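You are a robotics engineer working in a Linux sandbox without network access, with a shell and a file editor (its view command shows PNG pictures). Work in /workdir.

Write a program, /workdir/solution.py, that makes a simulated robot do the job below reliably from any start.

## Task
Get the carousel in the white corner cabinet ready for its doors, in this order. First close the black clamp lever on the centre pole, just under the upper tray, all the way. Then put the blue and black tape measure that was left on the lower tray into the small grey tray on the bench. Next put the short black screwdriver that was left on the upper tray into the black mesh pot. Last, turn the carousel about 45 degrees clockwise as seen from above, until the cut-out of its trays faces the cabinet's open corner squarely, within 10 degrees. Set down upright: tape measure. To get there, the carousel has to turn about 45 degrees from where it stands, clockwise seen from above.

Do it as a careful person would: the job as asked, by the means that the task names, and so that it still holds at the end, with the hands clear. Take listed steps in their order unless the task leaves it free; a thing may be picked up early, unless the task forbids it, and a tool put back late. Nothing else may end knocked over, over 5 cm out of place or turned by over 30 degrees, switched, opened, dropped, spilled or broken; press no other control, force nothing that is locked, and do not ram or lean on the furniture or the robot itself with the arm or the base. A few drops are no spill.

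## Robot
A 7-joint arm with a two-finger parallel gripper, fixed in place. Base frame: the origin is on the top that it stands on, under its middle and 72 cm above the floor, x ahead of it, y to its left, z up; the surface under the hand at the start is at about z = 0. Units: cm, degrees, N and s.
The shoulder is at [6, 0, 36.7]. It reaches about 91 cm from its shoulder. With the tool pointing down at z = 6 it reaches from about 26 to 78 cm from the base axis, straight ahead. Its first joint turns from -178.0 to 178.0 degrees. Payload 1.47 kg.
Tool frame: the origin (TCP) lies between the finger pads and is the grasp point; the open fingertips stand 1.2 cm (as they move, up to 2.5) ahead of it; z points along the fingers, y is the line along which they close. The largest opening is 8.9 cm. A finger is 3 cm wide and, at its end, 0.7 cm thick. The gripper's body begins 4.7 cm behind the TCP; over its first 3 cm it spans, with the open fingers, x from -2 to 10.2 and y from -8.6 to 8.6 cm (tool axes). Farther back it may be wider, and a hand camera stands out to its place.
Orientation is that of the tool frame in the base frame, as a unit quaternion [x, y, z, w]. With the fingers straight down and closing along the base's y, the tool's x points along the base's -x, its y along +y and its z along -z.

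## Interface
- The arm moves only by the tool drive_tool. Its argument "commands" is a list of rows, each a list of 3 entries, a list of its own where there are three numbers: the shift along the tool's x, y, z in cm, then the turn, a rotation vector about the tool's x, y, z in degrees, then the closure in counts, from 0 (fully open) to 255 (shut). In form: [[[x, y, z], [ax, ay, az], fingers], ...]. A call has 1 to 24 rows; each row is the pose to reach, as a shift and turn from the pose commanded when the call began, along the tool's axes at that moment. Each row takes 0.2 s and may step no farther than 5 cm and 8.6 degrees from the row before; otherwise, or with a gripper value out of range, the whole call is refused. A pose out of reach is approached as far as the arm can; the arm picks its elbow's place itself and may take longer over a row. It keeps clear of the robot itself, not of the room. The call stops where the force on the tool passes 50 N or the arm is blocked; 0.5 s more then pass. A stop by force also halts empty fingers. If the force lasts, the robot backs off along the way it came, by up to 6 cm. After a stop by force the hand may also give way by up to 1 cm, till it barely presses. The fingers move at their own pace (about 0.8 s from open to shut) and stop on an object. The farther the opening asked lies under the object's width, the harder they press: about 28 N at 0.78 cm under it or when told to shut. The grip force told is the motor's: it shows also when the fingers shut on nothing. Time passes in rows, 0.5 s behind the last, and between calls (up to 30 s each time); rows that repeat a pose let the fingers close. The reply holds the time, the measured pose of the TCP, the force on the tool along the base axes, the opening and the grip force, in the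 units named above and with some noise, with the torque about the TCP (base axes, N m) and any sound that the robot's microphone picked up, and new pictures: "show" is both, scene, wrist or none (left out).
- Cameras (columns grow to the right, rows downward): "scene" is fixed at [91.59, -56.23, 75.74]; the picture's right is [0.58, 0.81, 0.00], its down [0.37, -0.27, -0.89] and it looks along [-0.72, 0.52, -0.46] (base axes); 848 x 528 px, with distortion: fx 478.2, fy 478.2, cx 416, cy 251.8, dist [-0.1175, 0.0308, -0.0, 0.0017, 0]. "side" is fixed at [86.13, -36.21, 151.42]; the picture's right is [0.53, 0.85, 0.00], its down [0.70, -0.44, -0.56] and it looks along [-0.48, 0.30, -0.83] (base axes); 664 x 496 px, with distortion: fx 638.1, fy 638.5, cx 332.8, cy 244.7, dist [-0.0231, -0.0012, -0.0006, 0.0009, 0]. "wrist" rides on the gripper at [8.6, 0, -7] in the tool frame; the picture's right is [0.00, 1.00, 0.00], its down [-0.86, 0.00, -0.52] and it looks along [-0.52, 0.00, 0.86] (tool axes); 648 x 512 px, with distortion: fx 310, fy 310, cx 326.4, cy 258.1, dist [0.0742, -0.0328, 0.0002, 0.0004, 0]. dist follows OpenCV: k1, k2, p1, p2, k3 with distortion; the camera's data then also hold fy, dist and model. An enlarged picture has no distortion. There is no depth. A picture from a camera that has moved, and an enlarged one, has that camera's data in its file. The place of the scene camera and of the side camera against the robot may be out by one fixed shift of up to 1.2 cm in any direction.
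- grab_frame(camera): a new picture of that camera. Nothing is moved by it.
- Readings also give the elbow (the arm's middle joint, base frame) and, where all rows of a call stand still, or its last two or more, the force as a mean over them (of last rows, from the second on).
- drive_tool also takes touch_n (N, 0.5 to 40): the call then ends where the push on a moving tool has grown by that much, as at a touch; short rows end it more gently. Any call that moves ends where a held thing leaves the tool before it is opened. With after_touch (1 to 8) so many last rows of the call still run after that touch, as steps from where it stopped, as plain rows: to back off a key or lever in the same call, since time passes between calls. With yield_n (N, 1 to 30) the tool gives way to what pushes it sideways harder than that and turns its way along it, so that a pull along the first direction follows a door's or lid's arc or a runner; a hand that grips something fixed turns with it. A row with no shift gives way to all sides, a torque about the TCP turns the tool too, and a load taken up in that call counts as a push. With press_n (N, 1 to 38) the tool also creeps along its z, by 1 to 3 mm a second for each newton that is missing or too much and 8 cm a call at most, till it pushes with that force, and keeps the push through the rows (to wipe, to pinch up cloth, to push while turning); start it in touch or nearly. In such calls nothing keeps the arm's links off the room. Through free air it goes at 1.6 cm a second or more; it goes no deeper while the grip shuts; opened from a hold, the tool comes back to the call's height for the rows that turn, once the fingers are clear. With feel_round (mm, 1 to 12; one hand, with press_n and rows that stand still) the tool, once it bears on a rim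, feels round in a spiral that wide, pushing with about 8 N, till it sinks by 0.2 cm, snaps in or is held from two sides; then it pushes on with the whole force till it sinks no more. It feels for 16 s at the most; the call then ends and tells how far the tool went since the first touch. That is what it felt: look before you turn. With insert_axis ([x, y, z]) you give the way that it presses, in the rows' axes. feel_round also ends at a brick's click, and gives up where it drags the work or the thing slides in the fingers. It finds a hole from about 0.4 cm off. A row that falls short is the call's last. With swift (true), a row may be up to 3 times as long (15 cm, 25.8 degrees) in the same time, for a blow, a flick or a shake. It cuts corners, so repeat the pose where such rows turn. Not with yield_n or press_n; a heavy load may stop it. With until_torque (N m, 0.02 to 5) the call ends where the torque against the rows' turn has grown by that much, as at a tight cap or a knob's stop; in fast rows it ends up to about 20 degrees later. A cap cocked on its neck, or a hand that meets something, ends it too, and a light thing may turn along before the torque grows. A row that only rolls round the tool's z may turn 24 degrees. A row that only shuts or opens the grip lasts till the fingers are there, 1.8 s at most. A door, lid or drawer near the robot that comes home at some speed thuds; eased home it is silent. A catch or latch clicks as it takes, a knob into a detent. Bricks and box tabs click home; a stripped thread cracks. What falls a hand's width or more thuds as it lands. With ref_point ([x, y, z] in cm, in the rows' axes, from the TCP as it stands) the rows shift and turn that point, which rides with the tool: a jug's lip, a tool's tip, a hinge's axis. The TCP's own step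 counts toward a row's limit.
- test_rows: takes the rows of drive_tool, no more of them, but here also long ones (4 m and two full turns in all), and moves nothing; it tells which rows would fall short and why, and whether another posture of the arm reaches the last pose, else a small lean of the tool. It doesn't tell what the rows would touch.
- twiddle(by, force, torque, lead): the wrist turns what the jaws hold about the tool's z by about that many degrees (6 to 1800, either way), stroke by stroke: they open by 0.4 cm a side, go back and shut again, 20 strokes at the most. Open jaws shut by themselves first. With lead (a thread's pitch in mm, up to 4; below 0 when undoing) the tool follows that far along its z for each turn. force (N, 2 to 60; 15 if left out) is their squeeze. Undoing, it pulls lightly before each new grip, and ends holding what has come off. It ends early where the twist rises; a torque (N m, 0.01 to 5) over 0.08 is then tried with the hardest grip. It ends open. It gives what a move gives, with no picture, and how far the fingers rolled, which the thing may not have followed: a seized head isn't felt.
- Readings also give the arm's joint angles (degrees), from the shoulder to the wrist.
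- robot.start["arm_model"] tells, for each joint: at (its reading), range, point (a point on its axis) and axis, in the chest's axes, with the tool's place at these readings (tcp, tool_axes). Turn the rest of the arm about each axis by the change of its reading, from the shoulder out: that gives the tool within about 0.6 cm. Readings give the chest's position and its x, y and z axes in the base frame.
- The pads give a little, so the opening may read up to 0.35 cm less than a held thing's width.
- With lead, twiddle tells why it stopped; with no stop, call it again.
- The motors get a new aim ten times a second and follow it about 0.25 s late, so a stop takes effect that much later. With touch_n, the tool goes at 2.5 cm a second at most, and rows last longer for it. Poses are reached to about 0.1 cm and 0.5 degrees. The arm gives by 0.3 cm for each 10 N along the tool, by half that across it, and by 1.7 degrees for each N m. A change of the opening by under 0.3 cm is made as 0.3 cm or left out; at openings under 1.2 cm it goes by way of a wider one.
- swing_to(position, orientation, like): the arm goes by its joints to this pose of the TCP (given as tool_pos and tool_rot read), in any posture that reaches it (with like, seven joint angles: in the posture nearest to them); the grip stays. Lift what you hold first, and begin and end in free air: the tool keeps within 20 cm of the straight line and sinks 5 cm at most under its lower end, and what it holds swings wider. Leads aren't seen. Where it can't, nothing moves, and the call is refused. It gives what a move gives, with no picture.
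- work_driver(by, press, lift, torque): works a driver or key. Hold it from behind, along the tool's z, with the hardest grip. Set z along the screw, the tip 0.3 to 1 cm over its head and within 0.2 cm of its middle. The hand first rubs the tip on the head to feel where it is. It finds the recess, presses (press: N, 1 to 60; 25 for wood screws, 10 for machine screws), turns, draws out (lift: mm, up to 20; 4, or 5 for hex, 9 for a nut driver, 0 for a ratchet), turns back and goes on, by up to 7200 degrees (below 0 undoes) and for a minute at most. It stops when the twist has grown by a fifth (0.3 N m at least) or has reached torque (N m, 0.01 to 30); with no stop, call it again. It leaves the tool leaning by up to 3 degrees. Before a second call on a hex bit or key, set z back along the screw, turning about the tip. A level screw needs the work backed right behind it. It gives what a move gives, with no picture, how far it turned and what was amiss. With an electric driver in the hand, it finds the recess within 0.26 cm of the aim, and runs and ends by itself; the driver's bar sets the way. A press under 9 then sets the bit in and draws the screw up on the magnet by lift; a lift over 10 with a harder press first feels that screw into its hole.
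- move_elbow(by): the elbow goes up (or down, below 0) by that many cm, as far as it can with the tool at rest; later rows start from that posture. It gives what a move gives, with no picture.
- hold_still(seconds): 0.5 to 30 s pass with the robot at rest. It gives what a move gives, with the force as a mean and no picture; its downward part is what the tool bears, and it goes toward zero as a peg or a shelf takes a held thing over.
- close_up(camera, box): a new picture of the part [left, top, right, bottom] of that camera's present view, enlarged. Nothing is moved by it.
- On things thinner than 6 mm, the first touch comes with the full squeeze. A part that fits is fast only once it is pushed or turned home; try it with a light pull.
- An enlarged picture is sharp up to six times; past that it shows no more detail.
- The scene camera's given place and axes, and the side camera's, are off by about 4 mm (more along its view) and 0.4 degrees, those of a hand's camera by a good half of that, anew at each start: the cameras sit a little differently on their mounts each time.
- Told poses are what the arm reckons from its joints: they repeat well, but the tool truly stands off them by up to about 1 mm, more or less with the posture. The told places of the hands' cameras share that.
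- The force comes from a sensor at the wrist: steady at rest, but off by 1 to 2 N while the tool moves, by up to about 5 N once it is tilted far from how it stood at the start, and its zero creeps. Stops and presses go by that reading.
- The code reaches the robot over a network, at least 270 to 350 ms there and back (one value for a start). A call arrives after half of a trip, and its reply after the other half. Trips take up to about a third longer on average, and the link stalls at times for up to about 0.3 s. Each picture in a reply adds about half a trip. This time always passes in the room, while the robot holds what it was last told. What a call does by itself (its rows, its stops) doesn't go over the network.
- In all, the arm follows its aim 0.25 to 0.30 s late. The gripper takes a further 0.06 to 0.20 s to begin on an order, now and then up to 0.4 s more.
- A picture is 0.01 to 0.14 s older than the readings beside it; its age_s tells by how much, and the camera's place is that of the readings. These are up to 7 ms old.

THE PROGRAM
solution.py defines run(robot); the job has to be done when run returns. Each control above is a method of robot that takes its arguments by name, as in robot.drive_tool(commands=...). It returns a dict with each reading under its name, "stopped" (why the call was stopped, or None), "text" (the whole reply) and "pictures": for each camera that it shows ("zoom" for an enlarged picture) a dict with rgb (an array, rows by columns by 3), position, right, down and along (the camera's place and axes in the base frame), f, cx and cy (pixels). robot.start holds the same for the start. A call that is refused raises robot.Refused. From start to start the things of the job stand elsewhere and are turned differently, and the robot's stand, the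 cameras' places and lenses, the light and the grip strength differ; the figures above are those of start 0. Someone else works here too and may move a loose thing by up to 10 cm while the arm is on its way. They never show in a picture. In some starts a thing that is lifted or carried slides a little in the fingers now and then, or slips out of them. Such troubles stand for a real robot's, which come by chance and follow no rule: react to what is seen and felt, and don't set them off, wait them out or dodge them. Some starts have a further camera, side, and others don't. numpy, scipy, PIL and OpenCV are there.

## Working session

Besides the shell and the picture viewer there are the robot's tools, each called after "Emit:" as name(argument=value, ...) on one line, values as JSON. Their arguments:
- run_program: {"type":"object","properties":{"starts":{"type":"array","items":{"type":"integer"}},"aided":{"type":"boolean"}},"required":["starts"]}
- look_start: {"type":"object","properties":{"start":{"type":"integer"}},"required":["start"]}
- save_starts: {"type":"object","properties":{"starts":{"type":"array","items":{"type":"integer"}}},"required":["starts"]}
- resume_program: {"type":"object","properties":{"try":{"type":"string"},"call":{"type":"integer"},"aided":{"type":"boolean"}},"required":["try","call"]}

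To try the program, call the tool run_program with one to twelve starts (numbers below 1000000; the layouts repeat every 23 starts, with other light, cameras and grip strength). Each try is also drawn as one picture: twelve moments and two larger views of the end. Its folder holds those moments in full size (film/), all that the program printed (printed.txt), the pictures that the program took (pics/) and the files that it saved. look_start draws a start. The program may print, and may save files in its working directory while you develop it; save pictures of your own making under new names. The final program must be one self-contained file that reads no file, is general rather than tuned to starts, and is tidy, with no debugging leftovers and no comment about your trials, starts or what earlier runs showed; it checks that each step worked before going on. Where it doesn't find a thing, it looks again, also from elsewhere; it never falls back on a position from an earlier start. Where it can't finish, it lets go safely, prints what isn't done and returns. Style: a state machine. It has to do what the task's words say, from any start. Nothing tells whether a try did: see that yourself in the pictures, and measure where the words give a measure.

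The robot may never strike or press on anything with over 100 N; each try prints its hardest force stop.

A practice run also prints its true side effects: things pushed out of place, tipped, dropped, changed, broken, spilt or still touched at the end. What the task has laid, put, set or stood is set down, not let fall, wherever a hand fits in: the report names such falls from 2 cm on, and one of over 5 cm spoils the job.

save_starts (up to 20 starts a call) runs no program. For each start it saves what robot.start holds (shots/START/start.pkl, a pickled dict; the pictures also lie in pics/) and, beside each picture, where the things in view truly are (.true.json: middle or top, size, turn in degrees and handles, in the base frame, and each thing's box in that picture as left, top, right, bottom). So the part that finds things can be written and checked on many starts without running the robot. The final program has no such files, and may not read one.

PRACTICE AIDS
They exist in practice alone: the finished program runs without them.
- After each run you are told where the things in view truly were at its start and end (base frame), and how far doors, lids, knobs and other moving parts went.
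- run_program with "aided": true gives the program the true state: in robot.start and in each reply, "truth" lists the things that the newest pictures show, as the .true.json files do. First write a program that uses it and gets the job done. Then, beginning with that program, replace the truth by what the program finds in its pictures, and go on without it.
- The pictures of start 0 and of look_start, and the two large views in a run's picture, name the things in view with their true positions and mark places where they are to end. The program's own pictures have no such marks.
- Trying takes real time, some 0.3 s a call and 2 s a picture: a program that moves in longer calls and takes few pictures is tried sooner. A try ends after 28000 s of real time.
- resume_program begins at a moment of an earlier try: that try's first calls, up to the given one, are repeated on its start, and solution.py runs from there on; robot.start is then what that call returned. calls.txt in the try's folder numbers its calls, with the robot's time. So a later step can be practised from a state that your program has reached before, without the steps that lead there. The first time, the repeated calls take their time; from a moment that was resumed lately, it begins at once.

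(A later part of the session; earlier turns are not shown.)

```bash
cd /workdir && cat src/g_eyes.py
```

```text
# ---------------------------------------------------------------- looking

# A place to look from and a point to look at, in the cabinet frame, and the surface that is seen there.
Outlook = namedtuple("Outlook", "eye target level")
OUTLOOKS = [Outlook(np.array(eye), np.array([*target, level + 2]), level) for eye, target, level in (
    ((42, 0, 72), (18, -4), UPPER_TRAY), ((44, -10, 64), (16, -12), UPPER_TRAY), ((40, 12, 60), (4, -14), UPPER_TRAY),
    ((50, 4, 33), (22, -6), LOWER_TRAY), ((52, 12, 27), (16, -10), LOWER_TRAY), ((46, -10, 32), (10, -8), LOWER_TRAY),
    ((93, 8, 48), (94, 2), 0.0), ((100, 26, 45), (112, 26), 0.0), ((56, 8, 45), (56, 0), 0.0),
    ((70, 36, 45), (66, 44), 0.0), ((92, -14, 45), (78, -22), 0.0))]


class Eyes:
    """Takes pictures and keeps the room up to date with what they show."""

    SURE = {"tape": 0.55, "driver": 0.66, "pot": 0.42, "bin": 0.68}
    HOME = {"tape": LOWER_TRAY, "driver": UPPER_TRAY, "pot": 0.0, "bin": 0.0}

    def __init__(self, hand):
        self.hand, self.robot, self.room = hand, hand.robot, hand.planner.room
        self.ribs, self.standpoint, self.seen, self.turn_seen = RibFit(), (None, None), [], False

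    def view(self, picture, hide_load=True):
        view = View(picture, self.ribs.mount)
        view.hide(self.hand.balls(hide_load))
        return view

    def look(self, hide_load=True):
        return self.view(self.robot.grab_frame(camera="wrist")["pictures"]["wrist"], hide_load)

    def zoom(self, view, point, radius):
        """An enlarged picture of a ball round a point; the view itself if that is out of it."""
        if not view.shows(point):
            return view
        size = np.array(view.gray.shape[::-1])
        half = np.clip(view.f * radius / view.depth(point) / size[1], 1 / 12, 0.5) * size
        middle = np.clip(view.project(point), half, size - half)
        box = [int(v) for v in (*(middle - half), *(middle + half))]
        return self.view(self.robot.close_up(camera="wrist", box=box)["pictures"]["zoom"])

    def look_from(self, outlook):
        """A picture from an outlook. One of a tray also tells where the pole is and how the carousel stands."""
        if self.standpoint[0] is not outlook or self.standpoint[1] is not self.hand.reply:
            eyes = outlook.eye + np.array([(0, 0, 0), (2, 4, 0), (0, -4, -2), (-2, 4, -1), (5, 0, -3)])
            self.hand.aim_camera(*(to_base(self.room.cabinet, p) for p in (eyes, outlook.target)))
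            self.standpoint = outlook, self.hand.reply
        view = self.look()
        self.seen = [*self.seen[-5:], view]
        self.turn_seen = outlook.level > 0 and self.study_tray(view, outlook.level)
        return view

    def look_at(self, target, rises=(85, 65, 45, 30), far=35):
        """A picture of a point, from as steep above it as the way is free, and not from where the camera is now."""
        eyes = np.array([target + far * rot(Z, around) @ rot(Y, -rise) @ X for rise in rises for around in range(0, 360, 30)])
        free = self.room.distance(np.linspace(eyes, target, 20)[:-4], list(SOLIDS)).min(0) > 1.2
        new = unit(eyes - target) @ unit((self.hand.pose @ self.hand.camera)[:3, 3] - target) < 0.96
        self.hand.aim_camera(eyes[free & new], target)
        return self.look()

    def glance(self, place):
        """A picture from an outlook or of a point; None if the camera cannot get there."""
        try:
            return self.look_from(place) if isinstance(place, Outlook) else self.look_at(place)
        except Slipped:
            raise
        except Setback:
            return None

    def study_tray(self, view, level):
        """Fit the carousel to the ribs of a tray. Returns whether its turn could be measured."""
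        room = self.room
        carousel = shifted(room.carousel, rib_shift(view, room.carousel, level) if self.ribs.count < 2 else 0)
        pole = self.ribs.add(view, carousel, level)
        if pole is None:
            return False
        room.cabinet = frame(pole, room.cabinet[:3, :3])
        turn = rib_turn(view, room.cabinet, level)
        room.turn = room.turn if turn is None else turn
        return turn is not None

    def locate_cabinet(self):
        """Place the cabinet roughly by its edges in all cameras, and then closely by the upper tray's ribs."""
        wrist = self.look()
        fixed = [View(self.robot.grab_frame(camera=camera)["pictures"][camera])
                 for camera in self.robot.start["pictures"] if camera != "wrist"]
        self.ribs = RibFit()
        self.room.cabinet, self.room.turn = guess_cabinet([wrist, *fixed]), TURN_TO_MAKE
        self.study_tray(wrist, UPPER_TRAY)
        self.measure_turn()
        self.look_from(OUTLOOKS[1])
        self.square_up()

    def square_up(self):
        """Turn the cabinet about its pole until its edges lie on those in the hand's latest pictures."""
        for view in self.seen:
            view.pose = view.told @ self.ribs.mount
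        x, y, yaw = *self.room.cabinet[:2, 3], bearing(self.room.cabinet[:3, 0])
        turns = span(2.5, 0.1)
        fit = edge_support([EdgeMap(view, 1) for view in self.seen], np.array([(x, y, yaw + t) for t in turns]), 1.0)
        best = turns[fit.argmax()]
        self.room.cabinet, self.room.turn = flat_frame(x, y, yaw + best), self.room.turn - best

    def measure_turn(self):
        for outlook in OUTLOOKS[:6]:
            self.look_from(outlook)
            if self.turn_seen:
                return self.room.turn
        raise Setback("the carousel's cut-out was not seen")

    def measure_lever(self):
        for outlook in OUTLOOKS[3:6]:
            view = self.look_from(outlook)
            middle = to_base(self.room.carousel, lever_points(LEVER_SPINE[2], LEVER_TRAVEL / 2))
            opening = lever_opening(self.zoom(view, middle, 9), self.room.carousel)
            if opening is not None:
                self.room.lever_opening = opening
                return opening
        raise Setback("the lever was not seen")

    def sightings(self, name, view, levels, near, within):
        """Search a picture for a thing and check the best places in enlarged ones: poses, and by how much they are sure."""
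        for rough in Finder(name, view).search(self.room, levels, near, within)[:2]:
            middle = rough[:3, 3] + 4.5 * Z * (name == "pot")
            finder = Finder(name, self.zoom(view, middle, LOOKS[name].size + 1))
            fits = finder.search(self.room, [self.room.level_under(rough[:3, 3])], rough[:3, 3], 3)
            pose = max(map(finder.refine, [rough, *fits[:2]]), key=finder.score)
            yield pose, finder.score(pose) - self.SURE[name]

    def spot(self, name, view, levels, near, within):
        """The thing's pose if a picture shows it for sure, else None."""
        for pose, surety in self.sightings(name, view, levels, near, within):
            if surety > 0:
                self.room.things[name] = pose
                return pose
        return None

    def places_to_look(self, name):
        """Where the thing was last, or where the task says it is, and then more places."""
        last, home = self.room.things.get(name), self.HOME[name]
        places = [outlook for outlook in OUTLOOKS if outlook.level == home]
        if last is None:
            return places
        at = to_local(self.room.cabinet, last[:3, 3])
        others = sorted(OUTLOOKS, key=lambda outlook: np.linalg.norm(outlook.target - at))
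        if self.room.level_under(last[:3, 3]) == home and np.linalg.norm(places[0].target - at) < 22:
            return [places[0], last[:3, 3], *places[1:], *(outlook for outlook in others if outlook.level < home)]
        return [last[:3, 3], *(outlook for outlook in others if outlook.level <= max(home, at[2]))]

    def find(self, name):
        """Look for a thing. What is doubtful, or not where it belongs, gets a second look from another side."""
        home, dismissed = self.HOME[name], []
        levels = [level for level in LEVELS if level <= home + 1] if name in self.room.things else [home]
        for view in filter(None, map(self.glance, self.places_to_look(name))):
            doubtful = []
            for pose, surety in self.sightings(name, view, levels, view.eye + 30 * view.pose[:3, 2], 55):
                if surety > 0.05 and self.room.level_under(pose[:3, 3]) == home:
                    self.room.things[name] = pose
                    return pose
                if surety > -0.15 and all(np.linalg.norm(pose[:3, 3] - p) > 4 for p in dismissed + doubtful):
                    doubtful.append(pose[:3, 3])
            for point in doubtful:
                view = self.glance(point)
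                if view is not None and self.spot(name, view, levels, point, 10) is not None:
                    return self.room.things[name]
            dismissed += doubtful
        raise Setback(f"the {name} was not found")

    def confirm(self, name):
        """Look at a thing from where the hand is. Returns its pose, or None if it is not seen near its last place."""
        view, last = self.look(), self.room.things[name]
        finder = Finder(name, view)
        pose = finder.refine(last, (0.5, 0.3, 0.15))
        if alike(pose, last) and finder.score(pose) > self.SURE[name] - 0.05:
            self.room.things[name] = pose
            return pose
        return self.spot(name, view, [self.room.level_under(last[:3, 3])], last[:3, 3], 14)

    def peek(self, name):
        """Confirm a thing that the held one may hide, moving the hand a little to see it."""
        here, last = self.hand.pose, self.room.things[name]
        moves = grid((0, 5, 10), range(0, 360, 45), span(36, 12), span(30, 15))
        poses = np.array([shifted(here @ frame(0 * Z, rot(Y, nod) @ rot(X, tilt)), far * (heading(around) + 0.3 * Z))
                          for far, around, nod, tilt in moves])
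        sight = Finder(name, self.look()).shares_in_sight(here @ np.linalg.inv(poses) @ last)
        steep = unit((poses @ self.hand.camera)[:, :3, 3] - last[:3, 3])[:, 2]
        worth = np.minimum(sight, 0.95) + 0.5 * steep - np.abs(moves) @ [0.005, 0, 0.002, 0.002]
        self.hand.drive_to_any(poses[np.argsort(-worth)[:60]])
        return self.confirm(name)

    def changed_grasp(self, name, grasp):
        """The tool's pose on the held thing if that has clearly slid or turned between the pads, else None."""
        finder, tool = Finder(name, self.look(hide_load=False), blue_weight=1.0), self.hand.pose
        pads, held = tool @ frame(PADS * Z, np.column_stack([Z, X, Y])), tool @ np.linalg.inv(grasp)
        loosest = max(SOLIDS[name](to_base(grasp, PADS * Z)), 0) + 0.6

        def slides(pose, far, step, turn, turn_step):
            poses = moved_in_plane(pose, grid(span(far, step), span(far, step), span(turn, turn_step)), pads)
            return poses[SOLIDS[name](np.linalg.inv(poses)[:, :3] @ pads[:, 3]) < loosest]

        unchanged = finder.scores(slides(held, 0.6, 0.3, 6, 3), 0.2).max()
        poses = slides(held, 3.5, 0.5, 110, 10)
        poses = np.vstack([slides(p, 0.3, 0.15, 6, 3) for p in poses[np.argsort(-finder.scores(poses, 0.3))[:10]]])
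        scores = finder.scores(poses, 0.2)
        return np.linalg.inv(poses[scores.argmax()]) @ tool if scores.max() > max(0.5, unchanged + 0.2) else None

    def tape_is_in_bin(self):
        """Whether the tape measure stands upright in the grey tray."""
        for rises in ((70,), (55,), (85,)):
            middle = self.room.things["bin"][:3, 3]
            view = self.look_at(middle + 3 * Z, rises, 28)
            bin_pose = self.spot("bin", view, [0.0], middle, 14)
            pose = None if bin_pose is None else self.spot("tape", view, [0.0], bin_pose[:3, 3], 16)
            if pose is not None:
                return pose[2, 2] > 0.9 and (np.abs(to_local(bin_pose, pose[:3, 3])[:2]) < BIN_HALF - 1).all()
        return False

    def driver_is_in_pot(self):
        """Whether the screwdriver shows through the mesh of the standing pot."""
        for rises in ((50,), (35,)):
            view = self.look_at(self.room.things["pot"][:3, 3] + 4 * Z, rises, 30)
            pot = self.spot("pot", view, [0.0], self.room.things["pot"][:3, 3], 14)
            if pot is not None:
                poses = pot @ leaning_drivers()
                scores = Finder("handle", self.zoom(view, pot[:3, 3] + 5 * Z, 9)).scores(poses, 0.5)
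                if scores.max() > 0.3:
                    self.room.things["driver"] = poses[scores.argmax()]
                    return True
        return False
```

```bash
cd /workdir && cat src/h_job.py
```

```text
# ---------------------------------------------------------------- the job

class Job:
    """The state machine. Each state is a method that returns the next state, and is tried again after a setback."""

    TRIES = 8
    WORDS = {"lever": "closing the clamp lever", "tape": "putting the tape measure into the grey tray",
             "driver": "putting the screwdriver into the pot", "turn": "turning the carousel square"}

    def __init__(self, robot):
        self.room = Room()
        self.planner = Planner(Arm(robot.start), self.room)
        self.hand = Hand(robot, self.planner)
        self.eyes = Eyes(self.hand)
        self.strategist = Strategist(self.planner)
        self.to_do, self.visits = list(self.WORDS), Counter()
        self.grasp, self.stages, self.doubted, self.failed_grasps = None, None, None, []

    @property
    def step(self):
        return self.to_do[0]

    def run(self):
        state = self.survey
        try:
            while state and self.visits[state.__name__] < self.TRIES:
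                self.visits[state.__name__] += 1
                print(f"{self.step}: {state.__name__}")
                try:
                    state = state()
                except Setback as setback:
                    print("  setback:", setback)
                    state = self.recover if isinstance(setback, Slipped) else state
        finally:
            if self.to_do:
                self.give_up()
            else:
                print("The job is done.")

    def finish_step(self):
        self.to_do.pop(0)
        self.visits.clear()
        self.failed_grasps.clear()
        return {"tape": self.pick, "driver": self.pick, "turn": self.check_turn}[self.step] if self.to_do else None

    def survey(self):
        self.eyes.locate_cabinet()
        return self.find_things

    def find_things(self):
        for name in ("driver", "pot", "bin", "tape"):
            if name not in self.room.things:
                self.eyes.find(name)
        self.eyes.square_up()
        return self.check_lever

    def check_lever(self):
        return self.finish_step() if self.eyes.measure_lever() < 9 else self.close_lever

    def close_lever(self):
        hand = self.hand
        hand.set_opening(0)
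        courses = np.array([lever_course(self.room.carousel, side, pitch)
                            for side in (100, 95, 90, 85, 80, 70, 65, 60, 55) for pitch in range(-24, 5, 4)])
        room = np.minimum(self.planner.hand_clearance(courses[:, 0], 0),
                          self.planner.hand_clearance(courses, 0, None, ["lever", "hub"]).min(1))
        good = np.nonzero(room > 0.5)[0]
        ways = self.planner.ranked(courses[good], np.minimum(room[good], 1.5), hand.q, 0)
        if not ways:
            raise Setback("the lever is out of reach")
        course = courses[good[ways[hand.go([first for _, first, _ in ways[:2]])][0]]]
        inward = unit((self.room.cabinet[:3, 3] - course[-1, :3, 3]) * [1, 1, 0])
        firmness = min(self.visits["close_lever"] - 1, 3)
        hand.drive([*course[1:], shifted(course[-1], 0.5 * firmness * inward)], step=0.5, touch_n=8 + 7 * firmness)
        self.room.lever_opening = 0.0
        hand.drive([shifted(course[-1], -4 * inward)])
        return self.check_lever

    def pick(self):
        name, hand = self.step, self.hand
        planned = self.eyes.find(name)
        grasp, first, self.stages = self.strategist.transfer(name, hand.q, self.failed_grasps)
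        hand.set_opening(self.strategist.gape(grasp))
        hand.go([first])
        shift = self.confirmed(name, planned, self.eyes.confirm(name))[:3, 3] - planned[:3, 3]
        courses = [pick_course(shifted(planned, share * shift), grasp) for share in (1, 0.5, 0)]
        course = next((c for c in courses if hand.has_room([hand.pose, *c[:4]], 0.05, [name])), courses[-1])
        self.failed_grasps.append(grasp)
        stopped = hand.drive(course[:4], touch_n=7)
        if stopped and hand.short_of(course[3]) > 0.8:
            hand.drive(course[:1])
            raise Setback("the hand met something on its way in")
        hand.set_opening(0)
        if abs(hand.opening - grasp.width) > min(0.7, 0.8 * grasp.width):
            hand.set_opening(self.strategist.gape(grasp))
            hand.drive(course[:1])
            raise Setback(f"the fingers did not close on the {name} as expected")
        self.hold(self.failed_grasps.pop())
        del self.room.things[name]
        hand.drive(course[-1:], step=0.8)
        return self.place

    def hold(self, grasp):
        self.grasp, self.hand.load = grasp, carried(self.step, grasp.tool)

    def check_hold(self):
        tool = self.eyes.changed_grasp(self.step, self.grasp.tool)
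        if tool is not None:
            self.hold(self.grasp._replace(tool=tool))
            raise Setback(f"the {self.step} has slid between the fingers")

    def confirmed(self, name, planned, seen):
        """The pose to work with after a last look. One that shows nothing is overruled by a second finding."""
        if seen is None and self.doubted is not None and alike(self.doubted, planned):
            return planned
        self.doubted = planned if seen is None else None
        if seen is None or not alike(seen, planned):
            raise Setback(f"the {name} is not where it was")
        return seen

    def place(self):
        name, hand, receptacle = self.step, self.hand, RECEPTACLE[self.step]
        if self.stages:
            goal = self.carry(self.stages, True)
            self.check_hold()
            self.set_down(goal)
            return self.pick
        planned = self.room.things[receptacle] if self.doubted is None else self.eyes.find(receptacle)
        goal = self.carry(self.strategist.goals(name), False)
        hover = hand.pose
        pose = self.confirmed(receptacle, planned, self.eyes.peek(receptacle))
        self.check_hold()
        hand.drive([hover])
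        self.set_down(pose @ np.linalg.inv(planned) @ goal)
        return self.check_placed

    def carry(self, goals, staged):
        """Take the held thing to a place above one of the goals. Returns the tool pose that sets it down."""
        ways = self.strategist.places(self.step, goals, self.grasp, self.hand.q, staged)
        if not ways:
            if self.visits["place"] > 2:
                self.stages = self.strategist.stages(self.step, self.hand.pose[:3, 3], self.hand.q)
            raise Setback(f"no way was found to set the {self.step} down")
        return ways[self.hand.go([first for _, first in ways])][0]

    def set_down(self, goal):
        """Lower the held thing until it touches, or hangs as deep in the pot as the fingers allow, and let go."""
        name, hand = self.step, self.hand
        above = frame([*goal[:2, 3], hand.pose[2, 3]], goal[:3, :3])
        hangs = name == "driver" and not self.stages
        hand.drive([above])
        if not hand.drive([shifted(goal, 1.5 * Z)], step=0.5, touch_n=3.5):
            hand.drive([shifted(goal, -1.0 * Z * (not hangs))], step=0.15, touch_n=2.5)
        if hand.pose[2, 3] - goal[2, 3] > 2.2 and self.visits["place"] < self.TRIES - 3:
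            hand.drive([above])
            raise Setback(f"the {name} met something on its way down")
        held, hand.load = hand.opening, None
        self.room.things[name] = hand.pose @ np.linalg.inv(self.grasp.tool)
        hand.set_opening(max(held, self.grasp.width) + RELEASE_GAP[name])
        if hangs:
            self.leave_pot(held)
        hand.drive([backed_off(hand.pose, 1.0 * (name == "tape")), above], step=1.0)

    def leave_pot(self, held):
        """Draw the fingers out, narrowing them if the pot's weight comes along."""
        hand = self.hand
        down = hand.pose
        for narrower in (0.2, 0.8, 1.5):
            rest = hand.weigh()
            hand.drive([shifted(down, 1.5 * Z)], step=0.3)
            if hand.weigh() - rest < 0.7:
                return
            hand.drive([down], step=0.3, touch_n=3)
            hand.set_opening(held - narrower)

    def recover(self):
        """After a slip: the thing has come down somewhere near the place under the hand."""
        tcp = self.hand.pose[:3, 3]
        self.room.things[self.step] = frame([*tcp[:2], self.room.level_under(tcp) + 2])
        near = np.linalg.norm((self.room.things[RECEPTACLE[self.step]][:3, 3] - tcp)[:2]) < 12
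        return self.check_placed if near else self.pick

    def check_placed(self):
        placed = self.eyes.tape_is_in_bin() if self.step == "tape" else self.eyes.driver_is_in_pot()
        return self.finish_step() if placed else self.pick

    def check_turn(self):
        return self.finish_step() if abs(self.eyes.measure_turn()) < 4 else self.turn_carousel

    def turn_carousel(self):
        hand, turn = self.hand, self.room.turn
        courses = np.array([turning_course(self.room.cabinet, turn, -0.7 * np.sign(turn), radius, flip, lean)
                            for radius in (29, 26, 32, 23) for flip in (1, -1) for lean in (0, 15, 30)])
        hand.set_opening(4.0)
        room = self.planner.hand_clearance(courses[:, [0, -1]], 4.0).min(1)
        good = np.nonzero(room > 1)[0]
        ways = self.planner.ranked(courses[good], -0.2 * (good // 6 + good % 3), hand.q, 4.0)
        if not ways:
            raise Setback("the carousel's rail is out of reach")
        course = courses[good[ways[hand.go([first for _, first, _ in ways[:5]])][0]]]
        if hand.drive(course[1:3], touch_n=6):
            hand.drive(course[:1])
            return self.check_turn
        hand.set_opening(1.3)
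        if not hand.drive(course[3:-4], step=0.6, touch_n=25):
            hand.drive(course[-4:-2], step=0.2, touch_n=15)
        self.room.turn = 0.0
        hand.set_opening(4.0)
        hand.drive([shifted(hand.pose, 7 * Z)])
        return self.check_turn

    def give_up(self):
        """Set down what is held, if need be straight under the hand, and tell what is left."""
        hand = self.hand
        try:
            if hand.load is not None:
                self.stages = self.strategist.stages(self.step, hand.pose[:3, 3], hand.q)
                self.set_down(self.carry(self.stages, True))
        except Setback:
            if hand.load is not None:
                hand.load, above = None, hand.pose
                hand.drive([shifted(above, -above[2, 3] * Z)], step=0.5, touch_n=4)
                hand.set_opening(hand.opening + 1.5)
                hand.drive([above])
        print("Not done:", "; ".join(self.WORDS[step] for step in self.to_do))


def run(robot):
    Job(robot).run()
```

```bash
cd /workdir && cat src/d_vision.py
```

```text
# ---------------------------------------------------------------- pictures

def sample(image, pixels):
    """Interpolated values of an image at pixels of any shape."""
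    flat = np.asarray(pixels, np.float32).reshape(-1, 2)
    rows = np.pad(flat, ((0, 1024 - len(flat) % 1024), (0, 0))).reshape(-1, 1024, 2)
    values = cv2.remap(image, rows, None, cv2.INTER_LINEAR, borderMode=cv2.BORDER_REPLICATE)
    return values.reshape(-1, *image.shape[2:])[:len(flat)].reshape(pixels.shape[:-1] + image.shape[2:])


def blur(image, sigma):
    return cv2.GaussianBlur(image, (0, 0), sigma)


def grid(*ranges):
    return np.stack(np.meshgrid(*ranges, indexing="ij"), -1).reshape(-1, len(ranges))


def span(reach, step):
    return np.arange(-reach, reach + step / 2, step)


class View:
    """A picture with its camera. The mount is the error in the camera's told place."""

    def __init__(self, picture, mount=np.eye(4)):
        self.light = np.log(np.asarray(picture["rgb"], np.float32) + 12)
        self.gray = self.light.mean(2)
        self.told = frame(picture["position"], np.column_stack([picture[k] for k in ("right", "down", "along")]))
        self.pose, self.f = self.told @ mount, picture["f"]
        self.scale = np.array([self.f, picture.get("fy", self.f)])
        self.centre = np.array([picture["cx"], picture["cy"]])
        self.dist = np.array(picture.get("dist", np.zeros(5)), float)
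        self.clear = np.zeros(self.gray.shape, np.float32)
        self.clear[2:-2, 2:-2] = 1

    @property
    def eye(self):
        return self.pose[:3, 3]

    @cached_property
    def blue(self):
        """From 0 to 1 at each pixel: whether it is clearly bluer than the greys of the picture."""
        tint = blur(self.light[..., 2] - self.light[..., 1], 0.6)
        return np.clip((tint - np.percentile(tint[::4, ::4], 80) - 0.1) / 0.16, 0, 1) * self.clear

    @cached_property
    def blue_sums(self):
        return cv2.integral(self.blue)

    def depth(self, points):
        return (points - self.eye) @ self.pose[:3, 2]

    def project(self, points):
        """Pixels of points; those behind the camera land far outside the picture."""
        p = to_local(self.pose, points)
        depth = np.maximum(p[..., 2], 1e-3)
        x, y = p[..., 0] / depth, p[..., 1] / depth
        k1, k2, p1, p2, k3 = self.dist
        r2 = np.minimum(x * x + y * y, 2.2)
        gain = 1 + r2 * (k1 + r2 * (k2 + r2 * k3))
        xy = np.clip(x * y, -2, 2)
        bent = np.stack([x * gain + 2 * p1 * xy + p2 * (r2 + 2 * np.minimum(x * x, 2)),
                         y * gain + 2 * p2 * xy + p1 * (r2 + 2 * np.minimum(y * y, 2))], -1)
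        return np.clip(bent * self.scale + self.centre, -9000, 9000)

    def hide(self, balls):
        """Mark what balls (x, y, z, radius) cover as unseen."""
        for *point, radius in balls:
            ahead = unit(point - self.eye)
            if self.depth(point) > radius and ahead @ self.pose[:3, 2] > 0.4:
                rim = to_base(tool_frame(point, ahead, self.pose[:3, 1]), arc(radius, 0, 340, 18))
                cv2.fillConvexPoly(self.clear, self.project(rim).astype(np.int32), 0)

    def sees(self, pixels):
        return sample(self.clear, pixels) > 0.5

    def shows(self, points):
        return self.sees(self.project(points))

    def rays(self, pixels):
        """Directions through pixels, in the camera's axes."""
        matrix = np.array([[self.scale[0], 0, self.centre[0]], [0, self.scale[1], self.centre[1]], [0, 0, 1]])
        flat = cv2.undistortPoints(np.asarray(pixels, float).reshape(-1, 1, 2), matrix, self.dist)[:, 0]
        return unit(np.column_stack([flat, np.ones(len(flat))]))


# ---------------------------------------------------------------- finding the cabinet

class EdgeMap:
    """How well a picture shows an edge of each direction within some pixels of each place."""

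    BINS = 16

    def __init__(self, view, spread):
        self.view = view
        dy, dx = np.gradient(blur(view.light, 1.0), axis=(0, 1))
        power = (dx * dx + dy * dy).sum(2)
        strength = power / (power + 0.002) * view.clear
        doubled = np.arctan2(2 * (dx * dy).sum(2), (dx * dx - dy * dy).sum(2))
        maps = []
        for k in range(self.BINS):
            response = blur(strength * np.exp(12 * (-np.cos(doubled - 2 * np.pi * k / self.BINS) - 1)), 1.0)
            maps.append(blur(cv2.dilate(response, np.ones((2 * spread + 1,) * 2)), 0.5 + spread / 2))
        self.maps = np.array(maps) - np.mean(maps, 0)

    def support(self, points, tangents):
        pixels = self.view.project(points)
        along = self.view.project(points + 0.2 * tangents) - pixels
        k = np.round(np.arctan2(along[..., 1], along[..., 0]) / np.pi * self.BINS).astype(int) % self.BINS
        x, y = (np.clip(pixels[..., i] + 0.5, 0, self.maps.shape[2 - i] - 1).astype(int) for i in (0, 1))
        return self.maps[k, y, x] * self.view.clear[y, x]


def cabinet_edges(step):
    """Points and tangents on the straight edges of the cabinet, its doors and the bench, in the cabinet frame."""
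    lines = [((PANEL_FRONT, side, 3), (PANEL_FRONT, side, 80)) for side in (PANEL_INNER, PANEL_OUTER)]
    lines += [((b, a, z), (b, a, top)) for (a, b, z), (_, _, top) in lines]
    lines += [((PANEL_BACK, PANEL_OUTER, 3), (PANEL_BACK, PANEL_OUTER, 80)), ((0, 0, 12), (0, 0, 70)),
              ((PANEL_BACK, PANEL_OUTER, 0), (PANEL_FRONT, PANEL_OUTER, 0)), ((BENCH_EDGE, 30, 0), (BENCH_EDGE, 120, 0))]
    for left, right in DOOR_SIDES:
        corners = np.array([(left, DOOR_ENDS[1]), (left, DOOR_ENDS[0]), (right, DOOR_ENDS[0]), (right, DOOR_ENDS[1])])
        lines += [((*a, DOOR_TOP), (*b, DOOR_TOP)) for a, b in zip(corners, corners[1:])]
    edges = [(p, unit(b - a)) for a, b in np.array(lines, float)
             for p in np.linspace(a, b, int(np.linalg.norm(b - a) / step) + 2)[1:-1]]
    return np.array(edges).swapaxes(0, 1) @ rot(Z, 45)


def edge_support(maps, places, step):
    """How well the cabinet's edges show for each of its places (x, y, yaw)."""
    points, tangents = cabinet_edges(step)
    scores = []
    for some in np.array_split(places, len(places) // 2000 + 1):
        back = rot(Z, -some[:, 2])
        placed = points @ back + some[:, None] * [1, 1, 0], tangents @ back
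        scores.append(sum(m.support(*placed).mean(1) for m in maps))
    return np.concatenate(scores)


def guess_cabinet(views):
    """The cabinet's rough frame: anywhere within reach, with its open corner towards the robot."""
    far, side, yaw = grid(np.arange(45, 90, 3.0), span(39, 3.0), np.arange(0, 360, 3.0)).T
    places = np.column_stack([(-far[:, None] * heading(yaw) - side[:, None] * heading(yaw + 90))[:, :2], yaw])
    nearby = grid(*[span(1, 1)] * 3)
    for spread, keep, step in ((7, 150, 10), (4, 30, 5), (2, 8, 3), (1, 1, 2)):
        maps = [EdgeMap(view, spread) for view in views]
        for _ in range(3 if spread < 7 else 1):
            if spread < 7:
                places = np.unique((places[:, None] + nearby * spread / 3).reshape(-1, 3).round(2), axis=0)
            places = places[np.argsort(-edge_support(maps, places, step))[:keep]]
    return flat_frame(*places[0])


def rib_shift(view, carousel, level):
    """The shift of the carousel, up to 4 cm, that lays its ribs on the dark lines in the picture."""
    cell, reach = 0.2, 4.0
    axis = span(RAIL_RADIUS + reach, cell)
    x, y = np.meshgrid(axis, axis)
    pixels = view.project(to_base(carousel, np.stack([x, y, np.full_like(x, level)], -1)))
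    lines = cv2.morphologyEx(blur(sample(view.gray, pixels), 0.8), cv2.MORPH_BLACKHAT, np.ones((7, 7)))
    lines = np.minimum(lines, 0.2) * view.sees(pixels)
    rim = int(reach / cell)
    x, y = x[rim:-rim, rim:-rim], y[rim:-rim, rim:-rim]
    off_rib = np.abs(np.hypot(x, y)[..., None] - RIB_RADII).min(-1)
    pattern = ((off_rib < 0.4) - 0.8 / 2.7 * (off_rib >= 0.4) * (off_rib < 1.75)) * (np.abs(bearing((x, y))) > RIB_END)
    match = cv2.matchTemplate(lines, pattern.astype(np.float32), cv2.TM_CCORR)
    row, column = np.unravel_index(match.argmax(), match.shape)
    return carousel[:3, :3] @ [column * cell - reach, row * cell - reach, 0]


def rib_marks(view, centre, bearings):
    """Look across each rib at each bearing: where its middle is, whether it shows, and whether it could."""
    across = span(1.4, 0.05)
    pixels = view.project(centre + (RIB_RADII[:, None, None] + across)[..., None] * heading(bearings)[:, None])
    profiles = np.lib.stride_tricks.sliding_window_view(sample(view.gray, pixels), 29, axis=-1)
    depth = profiles @ np.concatenate([np.ones(7) / 14, -np.ones(15) / 15, np.ones(7) / 14])
    slope = profiles[..., :7].mean(-1) - profiles[..., -7:].mean(-1)
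    best = depth.argmax(-1)[..., None].clip(1, depth.shape[-1] - 2)
    before, peak, after = (np.take_along_axis(depth, best + i, -1)[..., 0] for i in (-1, 0, 1))
    middle = across[14 + best[..., 0]] + 0.05 * np.clip((before - after) / (2 * (before - 2 * peak + after) - 1e-9), -1, 1)
    could = view.sees(pixels).all(-1) & (np.linalg.norm(pixels[..., -1, :] - pixels[..., 0, :], axis=-1) > 8)
    could &= (np.abs(np.take_along_axis(slope, best, -1)[..., 0]) < 0.1) & (peak < 0.5)
    points = centre + (RIB_RADII[:, None] + middle)[..., None] * heading(bearings)
    return points, could & (peak > 0.07) & (peak >= np.maximum(before, after)), could


def rib_turn(view, cabinet, level):
    """The carousel's turn from where its ribs end, or None if no end is in plain sight."""
    bearings = np.arange(-180, 180, 0.5)
    centre = to_base(cabinet, level * Z)
    points, shows, could = rib_marks(view, centre, bearings + bearing(cabinet[:3, 0]))
    in_place = np.abs(np.linalg.norm(points - centre, axis=-1) - RIB_RADII[:, None]) < 0.25
    votes = (1.0 * (shows & in_place) - (could & ~shows))[2:].sum(0)
    turns = np.arange(-180, 180, 0.25)
    fit = (np.abs(wrap(bearings - turns[:, None])) > RIB_END) @ votes
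    best = fit.argmax()
    rivals = np.abs(wrap(turns - turns[best])) > 4
    return turns[best] if fit[best] - fit[rivals].max() > 16 else None


class RibFit:
    """Learns the wrist camera's mount and the pole's place from the ribs, picture by picture.

    The unknowns are the mount's shift and turn, the pole's shift, and a small error of each picture's own.
    """

    MOUNT_DOUBT = np.array([0.2, 0.2, 0.5, 0.25, 0.25, 0.25])
    OWN_DOUBT = np.array([0.08, 0.08, 0.08, 0.15, 0.15, 0.15])

    def __init__(self):
        self.count, self.error = 0, np.zeros(6)
        self.firmness = np.diag(1 / np.append(self.MOUNT_DOUBT, [20, 20]))

    @property
    def mount(self):
        return self.mount_of(self.error)

    @staticmethod
    def mount_of(error):
        return frame(error[:3], Rotation.from_rotvec(error[3:], degrees=True).as_matrix())

    def camera(self, view, x):
        return view.told @ self.mount_of(self.error + x[:6] + x[8:])

    def add(self, view, carousel, level):
        """Take in a picture of a tray and correct its camera. Returns the pole's place, or None if too few ribs agree."""
        centre, x = carousel[:3, 3] + level * Z, np.zeros(14)
        bearings = bearing(carousel[:3, 0]) + np.arange(RIB_END + 5, 355 - RIB_END, 2.0)
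        for _ in range(3):
            view.pose = self.camera(view, x)
            points, shows, _ = rib_marks(view, centre + [*x[6:8], 0], bearings)
            if shows.sum() < 80:
                break
            pixels = view.project(points[shows])
            outward = unit(points[shows] - centre)
            weight = np.minimum(np.linalg.norm(view.project(points[shows] + 0.1 * outward) - pixels, axis=1) * 10, 12)
            marks = view, centre, view.rays(pixels), RIB_RADII[np.nonzero(shows)[0]], weight
            fit = least_squares(self.misses, x, args=marks)
            x, agree = fit.x, np.abs(fit.fun[:-14]) < 0.3
        if shows.sum() < 80 or agree.sum() < max(80, 0.6 * len(agree)) or np.abs(fit.fun[-14:]).max() > 5:
            view.pose = view.told @ self.mount
            return None
        view.pose = self.camera(view, x)
        self.firmness = np.linalg.cholesky(np.linalg.inv(np.linalg.inv(fit.jac.T @ fit.jac)[:8, :8])).T
        self.count, self.error = self.count + 1, self.error + x[:6]
        return carousel[:3, 3] + [*x[6:8], 0]

    def misses(self, x, view, centre, rays, radii, weight):
        """How far the marks lie off their ribs, with stray ones played down, and the unknowns off what was known."""
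        camera = self.camera(view, x)
        ways = rays @ camera[:3, :3].T
        hits = camera[:3, 3] + ways * (centre[2] - camera[2, 3]) / ways[:, 2:]
        pixels = weight * (np.linalg.norm(hits[:, :2] - centre[:2] - x[6:8], axis=1) - radii)
        return np.concatenate([0.25 * np.sign(pixels) * np.sqrt(np.log1p(4 * pixels ** 2)), self.firmness @ x[:8],
                               x[8:] / self.OWN_DOUBT])


def lever_opening(view, carousel):
    """How far the lever stands open, from where its dark blade lies in the picture; None if it is not seen."""
    pieces = list(zip(LEVER_SPINE[1:], LEVER_SPINE[2:]))
    blade = np.vstack([np.linspace(a, b, 9)[1:-1] for a, b in pieces])
    normals = np.repeat([unit((b - a)[::-1] * [1, -1]) for a, b in pieces], 7, axis=0)
    across = blade + np.array([-1.3, -0.25, 0, 0.25, 1.3])[:, None, None] * normals
    openings = np.arange(-8.0, LEVER_TRAVEL + 12)
    pixels = view.project(to_base(carousel, [lever_points(across, opening) for opening in openings]))
    shade = sample(blur(view.gray, 1.5), pixels)
    fit = (np.tanh((shade[:, [0, -1]].min(1) - shade[:, 1:-1].max(1)) / 0.2) * view.sees(pixels).all(1)).mean(1)
    return openings[fit > 0.8 * fit.max()].mean() if fit.max() > 0.25 else None


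# ---------------------------------------------------------------- finding things

def lathe(profile, axis=Z, count=16):
    """Points of a turned body, from (place along the axis, radius) pairs."""
    spokes = rot(axis, np.arange(count) * 360 / count) @ np.roll(axis, 1)
    return np.vstack([at * axis + radius * spokes for at, radius in profile])


def rounded_box(half, radius, z):
    return np.vstack([arc(radius, a, a + 90, 3, z) + np.sign(heading(a + 45)) * [*(half - radius), 0]
                      for a in range(0, 360, 90)])


# A part of a thing is convex and darker than its surroundings in some mix of the colours (lighter, if its weight is
# negative). A part with a face does not count from straight behind. A rest is the thing's pose round the middle of its
# blot, with that middle's height. The blot is the radius of a ring that clears the thing. Blue lists its blue patches.
Part = namedtuple("Part", "points weight colours face", defaults=(None,))
Looks = namedtuple("Looks", "parts rests blot size yaws tries blue", defaults=(None,))
DARK, WARM, GREY = (0.8, 0.6, 0.6), (2.4, 1.6, 0.0), (10.0, 0.0, -7.5)


def patches(pose, profile, count):
    """Patches of a turned body's surface: their middles, and their outward normals times their areas."""
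    a = lathe(profile, Z, count).reshape(-1, count, 3)
    b = np.roll(a, -1, 1)
    middles, areas = (a[:-1] + a[1:] + b[:-1] + b[1:]) / 4, np.cross(b[:-1] - a[1:], b[1:] - a[:-1]) / 2
    return np.stack([to_base(pose, middles), areas @ pose[:3, :3].T], 2).reshape(-1, 2, 3)


def tape_looks():
    """A dark case with a blue button and two blue discs, one partly under a label and one under a belt clip."""
    side = [(-3.5, -3.35), (3.5, -3.35), (3.47, 0), (2.55, 2.5), (1.35, 3.25), (0, 3.4), (-1.3, 3.15), (-2.6, 2.5),
            (-3.3, 1.25), (-3.62, -0.1)]
    case = [(x * shrink, y, z * shrink) for x, z in side for y, shrink in ((-1.55, 0.94), (-1.35, 1), (1.35, 1), (1.55, 0.94))]
    blue = [patches(frame([2.12, 0, 2.64], rot(Y, 35)), [(0, 1.0), (0.35, 0.8), (0.45, 0)], 8)]
    for tilt, cover in ((90, (1.95, 1.15)), (-90, (1.1, 2.3))):
        disc = patches(frame([-0.16, 0, 0.08], rot(X, tilt)), [(1.56, 2.85), (1.8, 2.5), (1.8, 1.9), (1.8, 1.2)], 18)
        blue.append(disc[(np.abs(disc[:, 0, ::2] - [-0.16, 0.08]) > cover).any(1)])
    blue = np.vstack(blue)
    rests = [(frame(0 * Z, axes), height) for axes, height in TAPE_STANCES]
    return Looks([Part(np.vstack([case, blue[::2, 0]]), 1.0, (3.0, 0.6, -0.9))], rests, 5.5, 6.0, np.arange(0, 360, 15), 100, blue)


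def leaning_drivers():
    """The ways that the screwdriver can stand in the pot, on its tip, in the pot's frame."""
    poses = [flat_frame(0, 0, yaw) @ frame([x, y, POT_FLOOR], rot(Y, 90 + lean)) @ frame(-DRIVER_TIP * X)
             for yaw, lean, x, y in grid(np.arange(0, 360, 15), np.arange(5, 61, 5), span(3.5, 0.7), span(1, 1))]
    poses = np.array(poses)
    handle = np.linalg.norm((poses @ [-3.5, 0, 0, 1])[:, :2], axis=1)
    return poses[(handle > 1.4) & (handle < 2.6)]


HANDLE = Part(lathe([(-4.55, 1.08), (-4.07, 1.7), (-3, 1.82), (0.28, 1.3), (0.43, 1.05)], X, 12), 0.7, DARK)
LOOKS = {
    "handle": Looks([HANDLE], [], 3.6, 6.5, [], 0),
    "tape": tape_looks(),
    "driver": Looks([HANDLE, Part(lathe([(3.3, 0.3), (4.3, 0.3), (DRIVER_TIP, 0.12)], X, 8), 0.3, DARK, X)],
                    [(shifted(DRIVER_REST, [2.4, 0, -1.6]), 1.6)], 3.6, 6.5, np.arange(0, 360, 10), 100),
    "pot": Looks([Part(lathe([(POT_HEIGHT - 0.2, 4.17)], Z, 32), 0.35, WARM),
                  Part(lathe([(POT_HEIGHT - 0.2, 3.75)], Z, 32), -0.3, WARM),
                  Part(lathe([(0.1, 4.05), (0.6, 4.05)], Z, 24), 0.35, WARM)], [(frame(-3 * Z), 3.0)], 7.5, 8.5, np.zeros(1), 4000),
    "bin": Looks([Part(np.vstack([rounded_box(BIN_HALF + 0.12, 0.9, BIN_HEIGHT - 0.1),
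                                  rounded_box(BIN_HALF - 0.3, 0.7, 0.1)]), 1.0, GREY)],
                 [(frame(-2 * Z), 2.0)], 10.5, 11.0, np.arange(0, 180, 15), 600)}


class Finder:
    """Lays the outline of a thing on a picture."""

    DIRECTIONS = heading(np.arange(0, 360, 12.0))[:, :2].T
    SHARES = (np.arange(48) + 0.5) / 48

    def __init__(self, name, view, blue_weight=3.0):
        self.looks, self.view, self.blue_weight, self.images = LOOKS[name], view, blue_weight, {}

    def image(self, colours, gap):
        key = colours, max(round(2 * np.log2(gap)), 0)
        if key not in self.images:
            mix = self.view.blue if colours == "blue" else self.view.light @ np.float32(colours)
            self.images[key] = blur(mix, 0.6 * 2 ** (key[1] / 2))
        return self.images[key]

    def outline(self, points, poses):
        """Evenly spaced pixels on the convex outline of the points at each pose, and the outward normals there."""
        pixels = self.view.project(points @ poses[:, :3, :3].swapaxes(1, 2) + poses[:, None, :3, 3])
        corners = np.take_along_axis(pixels, (pixels @ self.DIRECTIONS).argmax(1)[..., None], 1)
        sides = np.roll(corners, -1, 1) - corners
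        lengths = np.linalg.norm(sides, axis=-1) + 1e-6
        ends = np.cumsum(lengths, 1)
        along = self.SHARES * ends[:, -1:]
        row, k = np.arange(len(poses))[:, None], (along[..., None] > ends[:, None]).sum(-1)
        tangents = sides[row, k] / lengths[row, k, None]
        spots = corners[row, k] + tangents * (along - ends[row, k] + lengths[row, k])[..., None]
        return spots, tangents[..., ::-1] * [1, -1]

    def shares_in_sight(self, poses):
        return np.mean([self.view.sees(self.outline(part.points, poses)[0]) for part in self.looks.parts], (0, 2))

    def scores(self, poses, reach):
        """For each pose, from -1 to 1: the contrast across the outline, taken this far to both sides."""
        view, total, weights = self.view, 0, 0
        gap = np.clip(reach * view.f / max(np.median(view.depth(poses[:, :3, 3])), 5), 1, 20)
        to_eye = np.einsum("ni,nij->nj", unit(view.eye - poses[:, :3, 3]), poses[:, :3, :3])
        for points, weight, colours, face in self.looks.parts:
            if face is not None:
                weight = weight * np.clip(3 * (to_eye @ face + 0.93), 0, 1)
            image, (spots, normals) = self.image(colours, gap), self.outline(points, poses)
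            contrast = np.tanh(sample(image, spots + gap * normals) - sample(image, spots - gap * normals))
            seen = view.sees(spots)
            total += weight * (contrast * seen).sum(1) / np.maximum(seen.sum(1), 0.7 * len(self.SHARES))
            weights += np.abs(weight)
        if self.looks.blue is not None:
            total += self.blue_weight * self.blue_overlap(poses, to_eye, gap)
            weights += self.blue_weight
        return total / weights

    def blue_round(self, points):
        """The area, in square cm, of what is blue in the picture round each point."""
        scale = self.view.f / np.maximum(self.view.depth(points), 5)
        low, high = (np.clip(self.view.project(points) + side * 4.8 * scale[:, None], 0, self.view.gray.shape[::-1]).astype(int).T
                     for side in (-1, 1))
        sums = self.view.blue_sums
        return (sums[high[1], high[0]] - sums[high[1], low[0]] - sums[low[1], high[0]] + sums[low[1], low[0]]) / scale ** 2

    def blue_overlap(self, poses, to_eye, gap):
        """For each pose, from 0 to 1: how well the thing's blue patches and the blue in the picture cover each other."""
        middles, normals = self.looks.blue.swapaxes(0, 1)
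        pixels = self.view.project(middles @ poses[:, :3, :3].swapaxes(1, 2) + poses[:, None, :3, 3])
        areas = np.maximum(to_eye @ normals.T, 0) * self.view.sees(pixels)
        found = (areas * sample(self.image("blue", gap / 2), pixels)).sum(1)
        return 2 * found / (areas.sum(1) + np.maximum(self.blue_round(poses[:, :3, 3]), found) + 0.5)

    def score(self, pose, reach=0.2):
        return self.scores(pose[None], reach)[0]

    def refine(self, pose, reaches=(0.3, 0.15)):
        """Slide and turn a pose on its level until it fits best."""
        moves = grid(span(1, 1), span(1, 1), 80 / self.looks.size * span(int(len(self.looks.yaws) > 1), 1))
        for reach in reaches:
            for step in (reach, reach / 2.5):
                for _ in range(12):
                    poses = moved_in_plane(pose, step * moves, frame(pose[:3, 3]))
                    best = (self.scores(poses, reach) - 1e-5 * moves.any(1)).argmax()
                    pose = poses[best]
                    if not moves[best].any():
                        break
        return pose

    def blots(self, room, level, height, near, within, count):
        """Points this high over a surface at which the picture has a blot of the thing's size and colours."""
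        view = self.view
        points = grid(span(within, 0.9), span(within, 0.9), [0]) + [*near[:2], level + height]
        points = points[view.shows(points) & room.has_surface(level, points) & (view.depth(points) > 5)]
        for above in (other for other in LEVELS if level + height < other < view.eye[2]):
            share = (above - level - height) / (view.eye[2] - level - height)
            points = points[~room.has_surface(above, points + share * (view.eye - points))]
        if len(points) <= count:
            return points
        ring = self.looks.blot * (view.f / view.depth(points))[:, None, None] * self.DIRECTIONS.T[::2]
        middle, size, likeness = view.project(points)[:, None], np.median(ring[:, 0, 0]), 0
        for colours in {part.colours for part in self.looks.parts}:
            image = self.image(colours, 0.1 * size)
            likeness += np.tanh(1.5 * (sample(image, middle + ring) - sample(image, middle + 0.2 * ring)) - 0.5).mean(1)
        if self.looks.blue is not None:
            likeness += 2 * np.tanh(self.blue_round(points) / 2)
        return points[np.argsort(-likeness)[:count]]

    def search(self, room, levels, near, within):
        """The best poses of the thing at rest, each in a place or a stance of its own, best first."""
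        fits, yaws = [], self.looks.yaws
        for level, (rest, height) in itertools.product(levels, self.looks.rests):
            points = self.blots(room, level, height, near, within, self.looks.tries)
            poses = np.tile(np.eye(4), (len(points), len(yaws), 1, 1))
            poses[..., :3, :3], poses[..., :3, 3] = rot(Z, yaws), points[:, None]
            poses = (poses @ rest).reshape(-1, 4, 4)
            scores = self.scores(poses, 0.5) if len(poses) else np.zeros(0)
            for _ in range(6):
                if scores.max(initial=0) > 0.15:
                    best = poses[scores.argmax()]
                    fits.append(self.refine(best, (0.5, 0.25)))
                    other = np.linalg.norm(poses[:, :3] - best[:3], axis=1) @ [4, 0, 0, 1] > 2.5
                    poses, scores = poses[other], scores[other]
        return sorted(fits, key=self.score, reverse=True)
```

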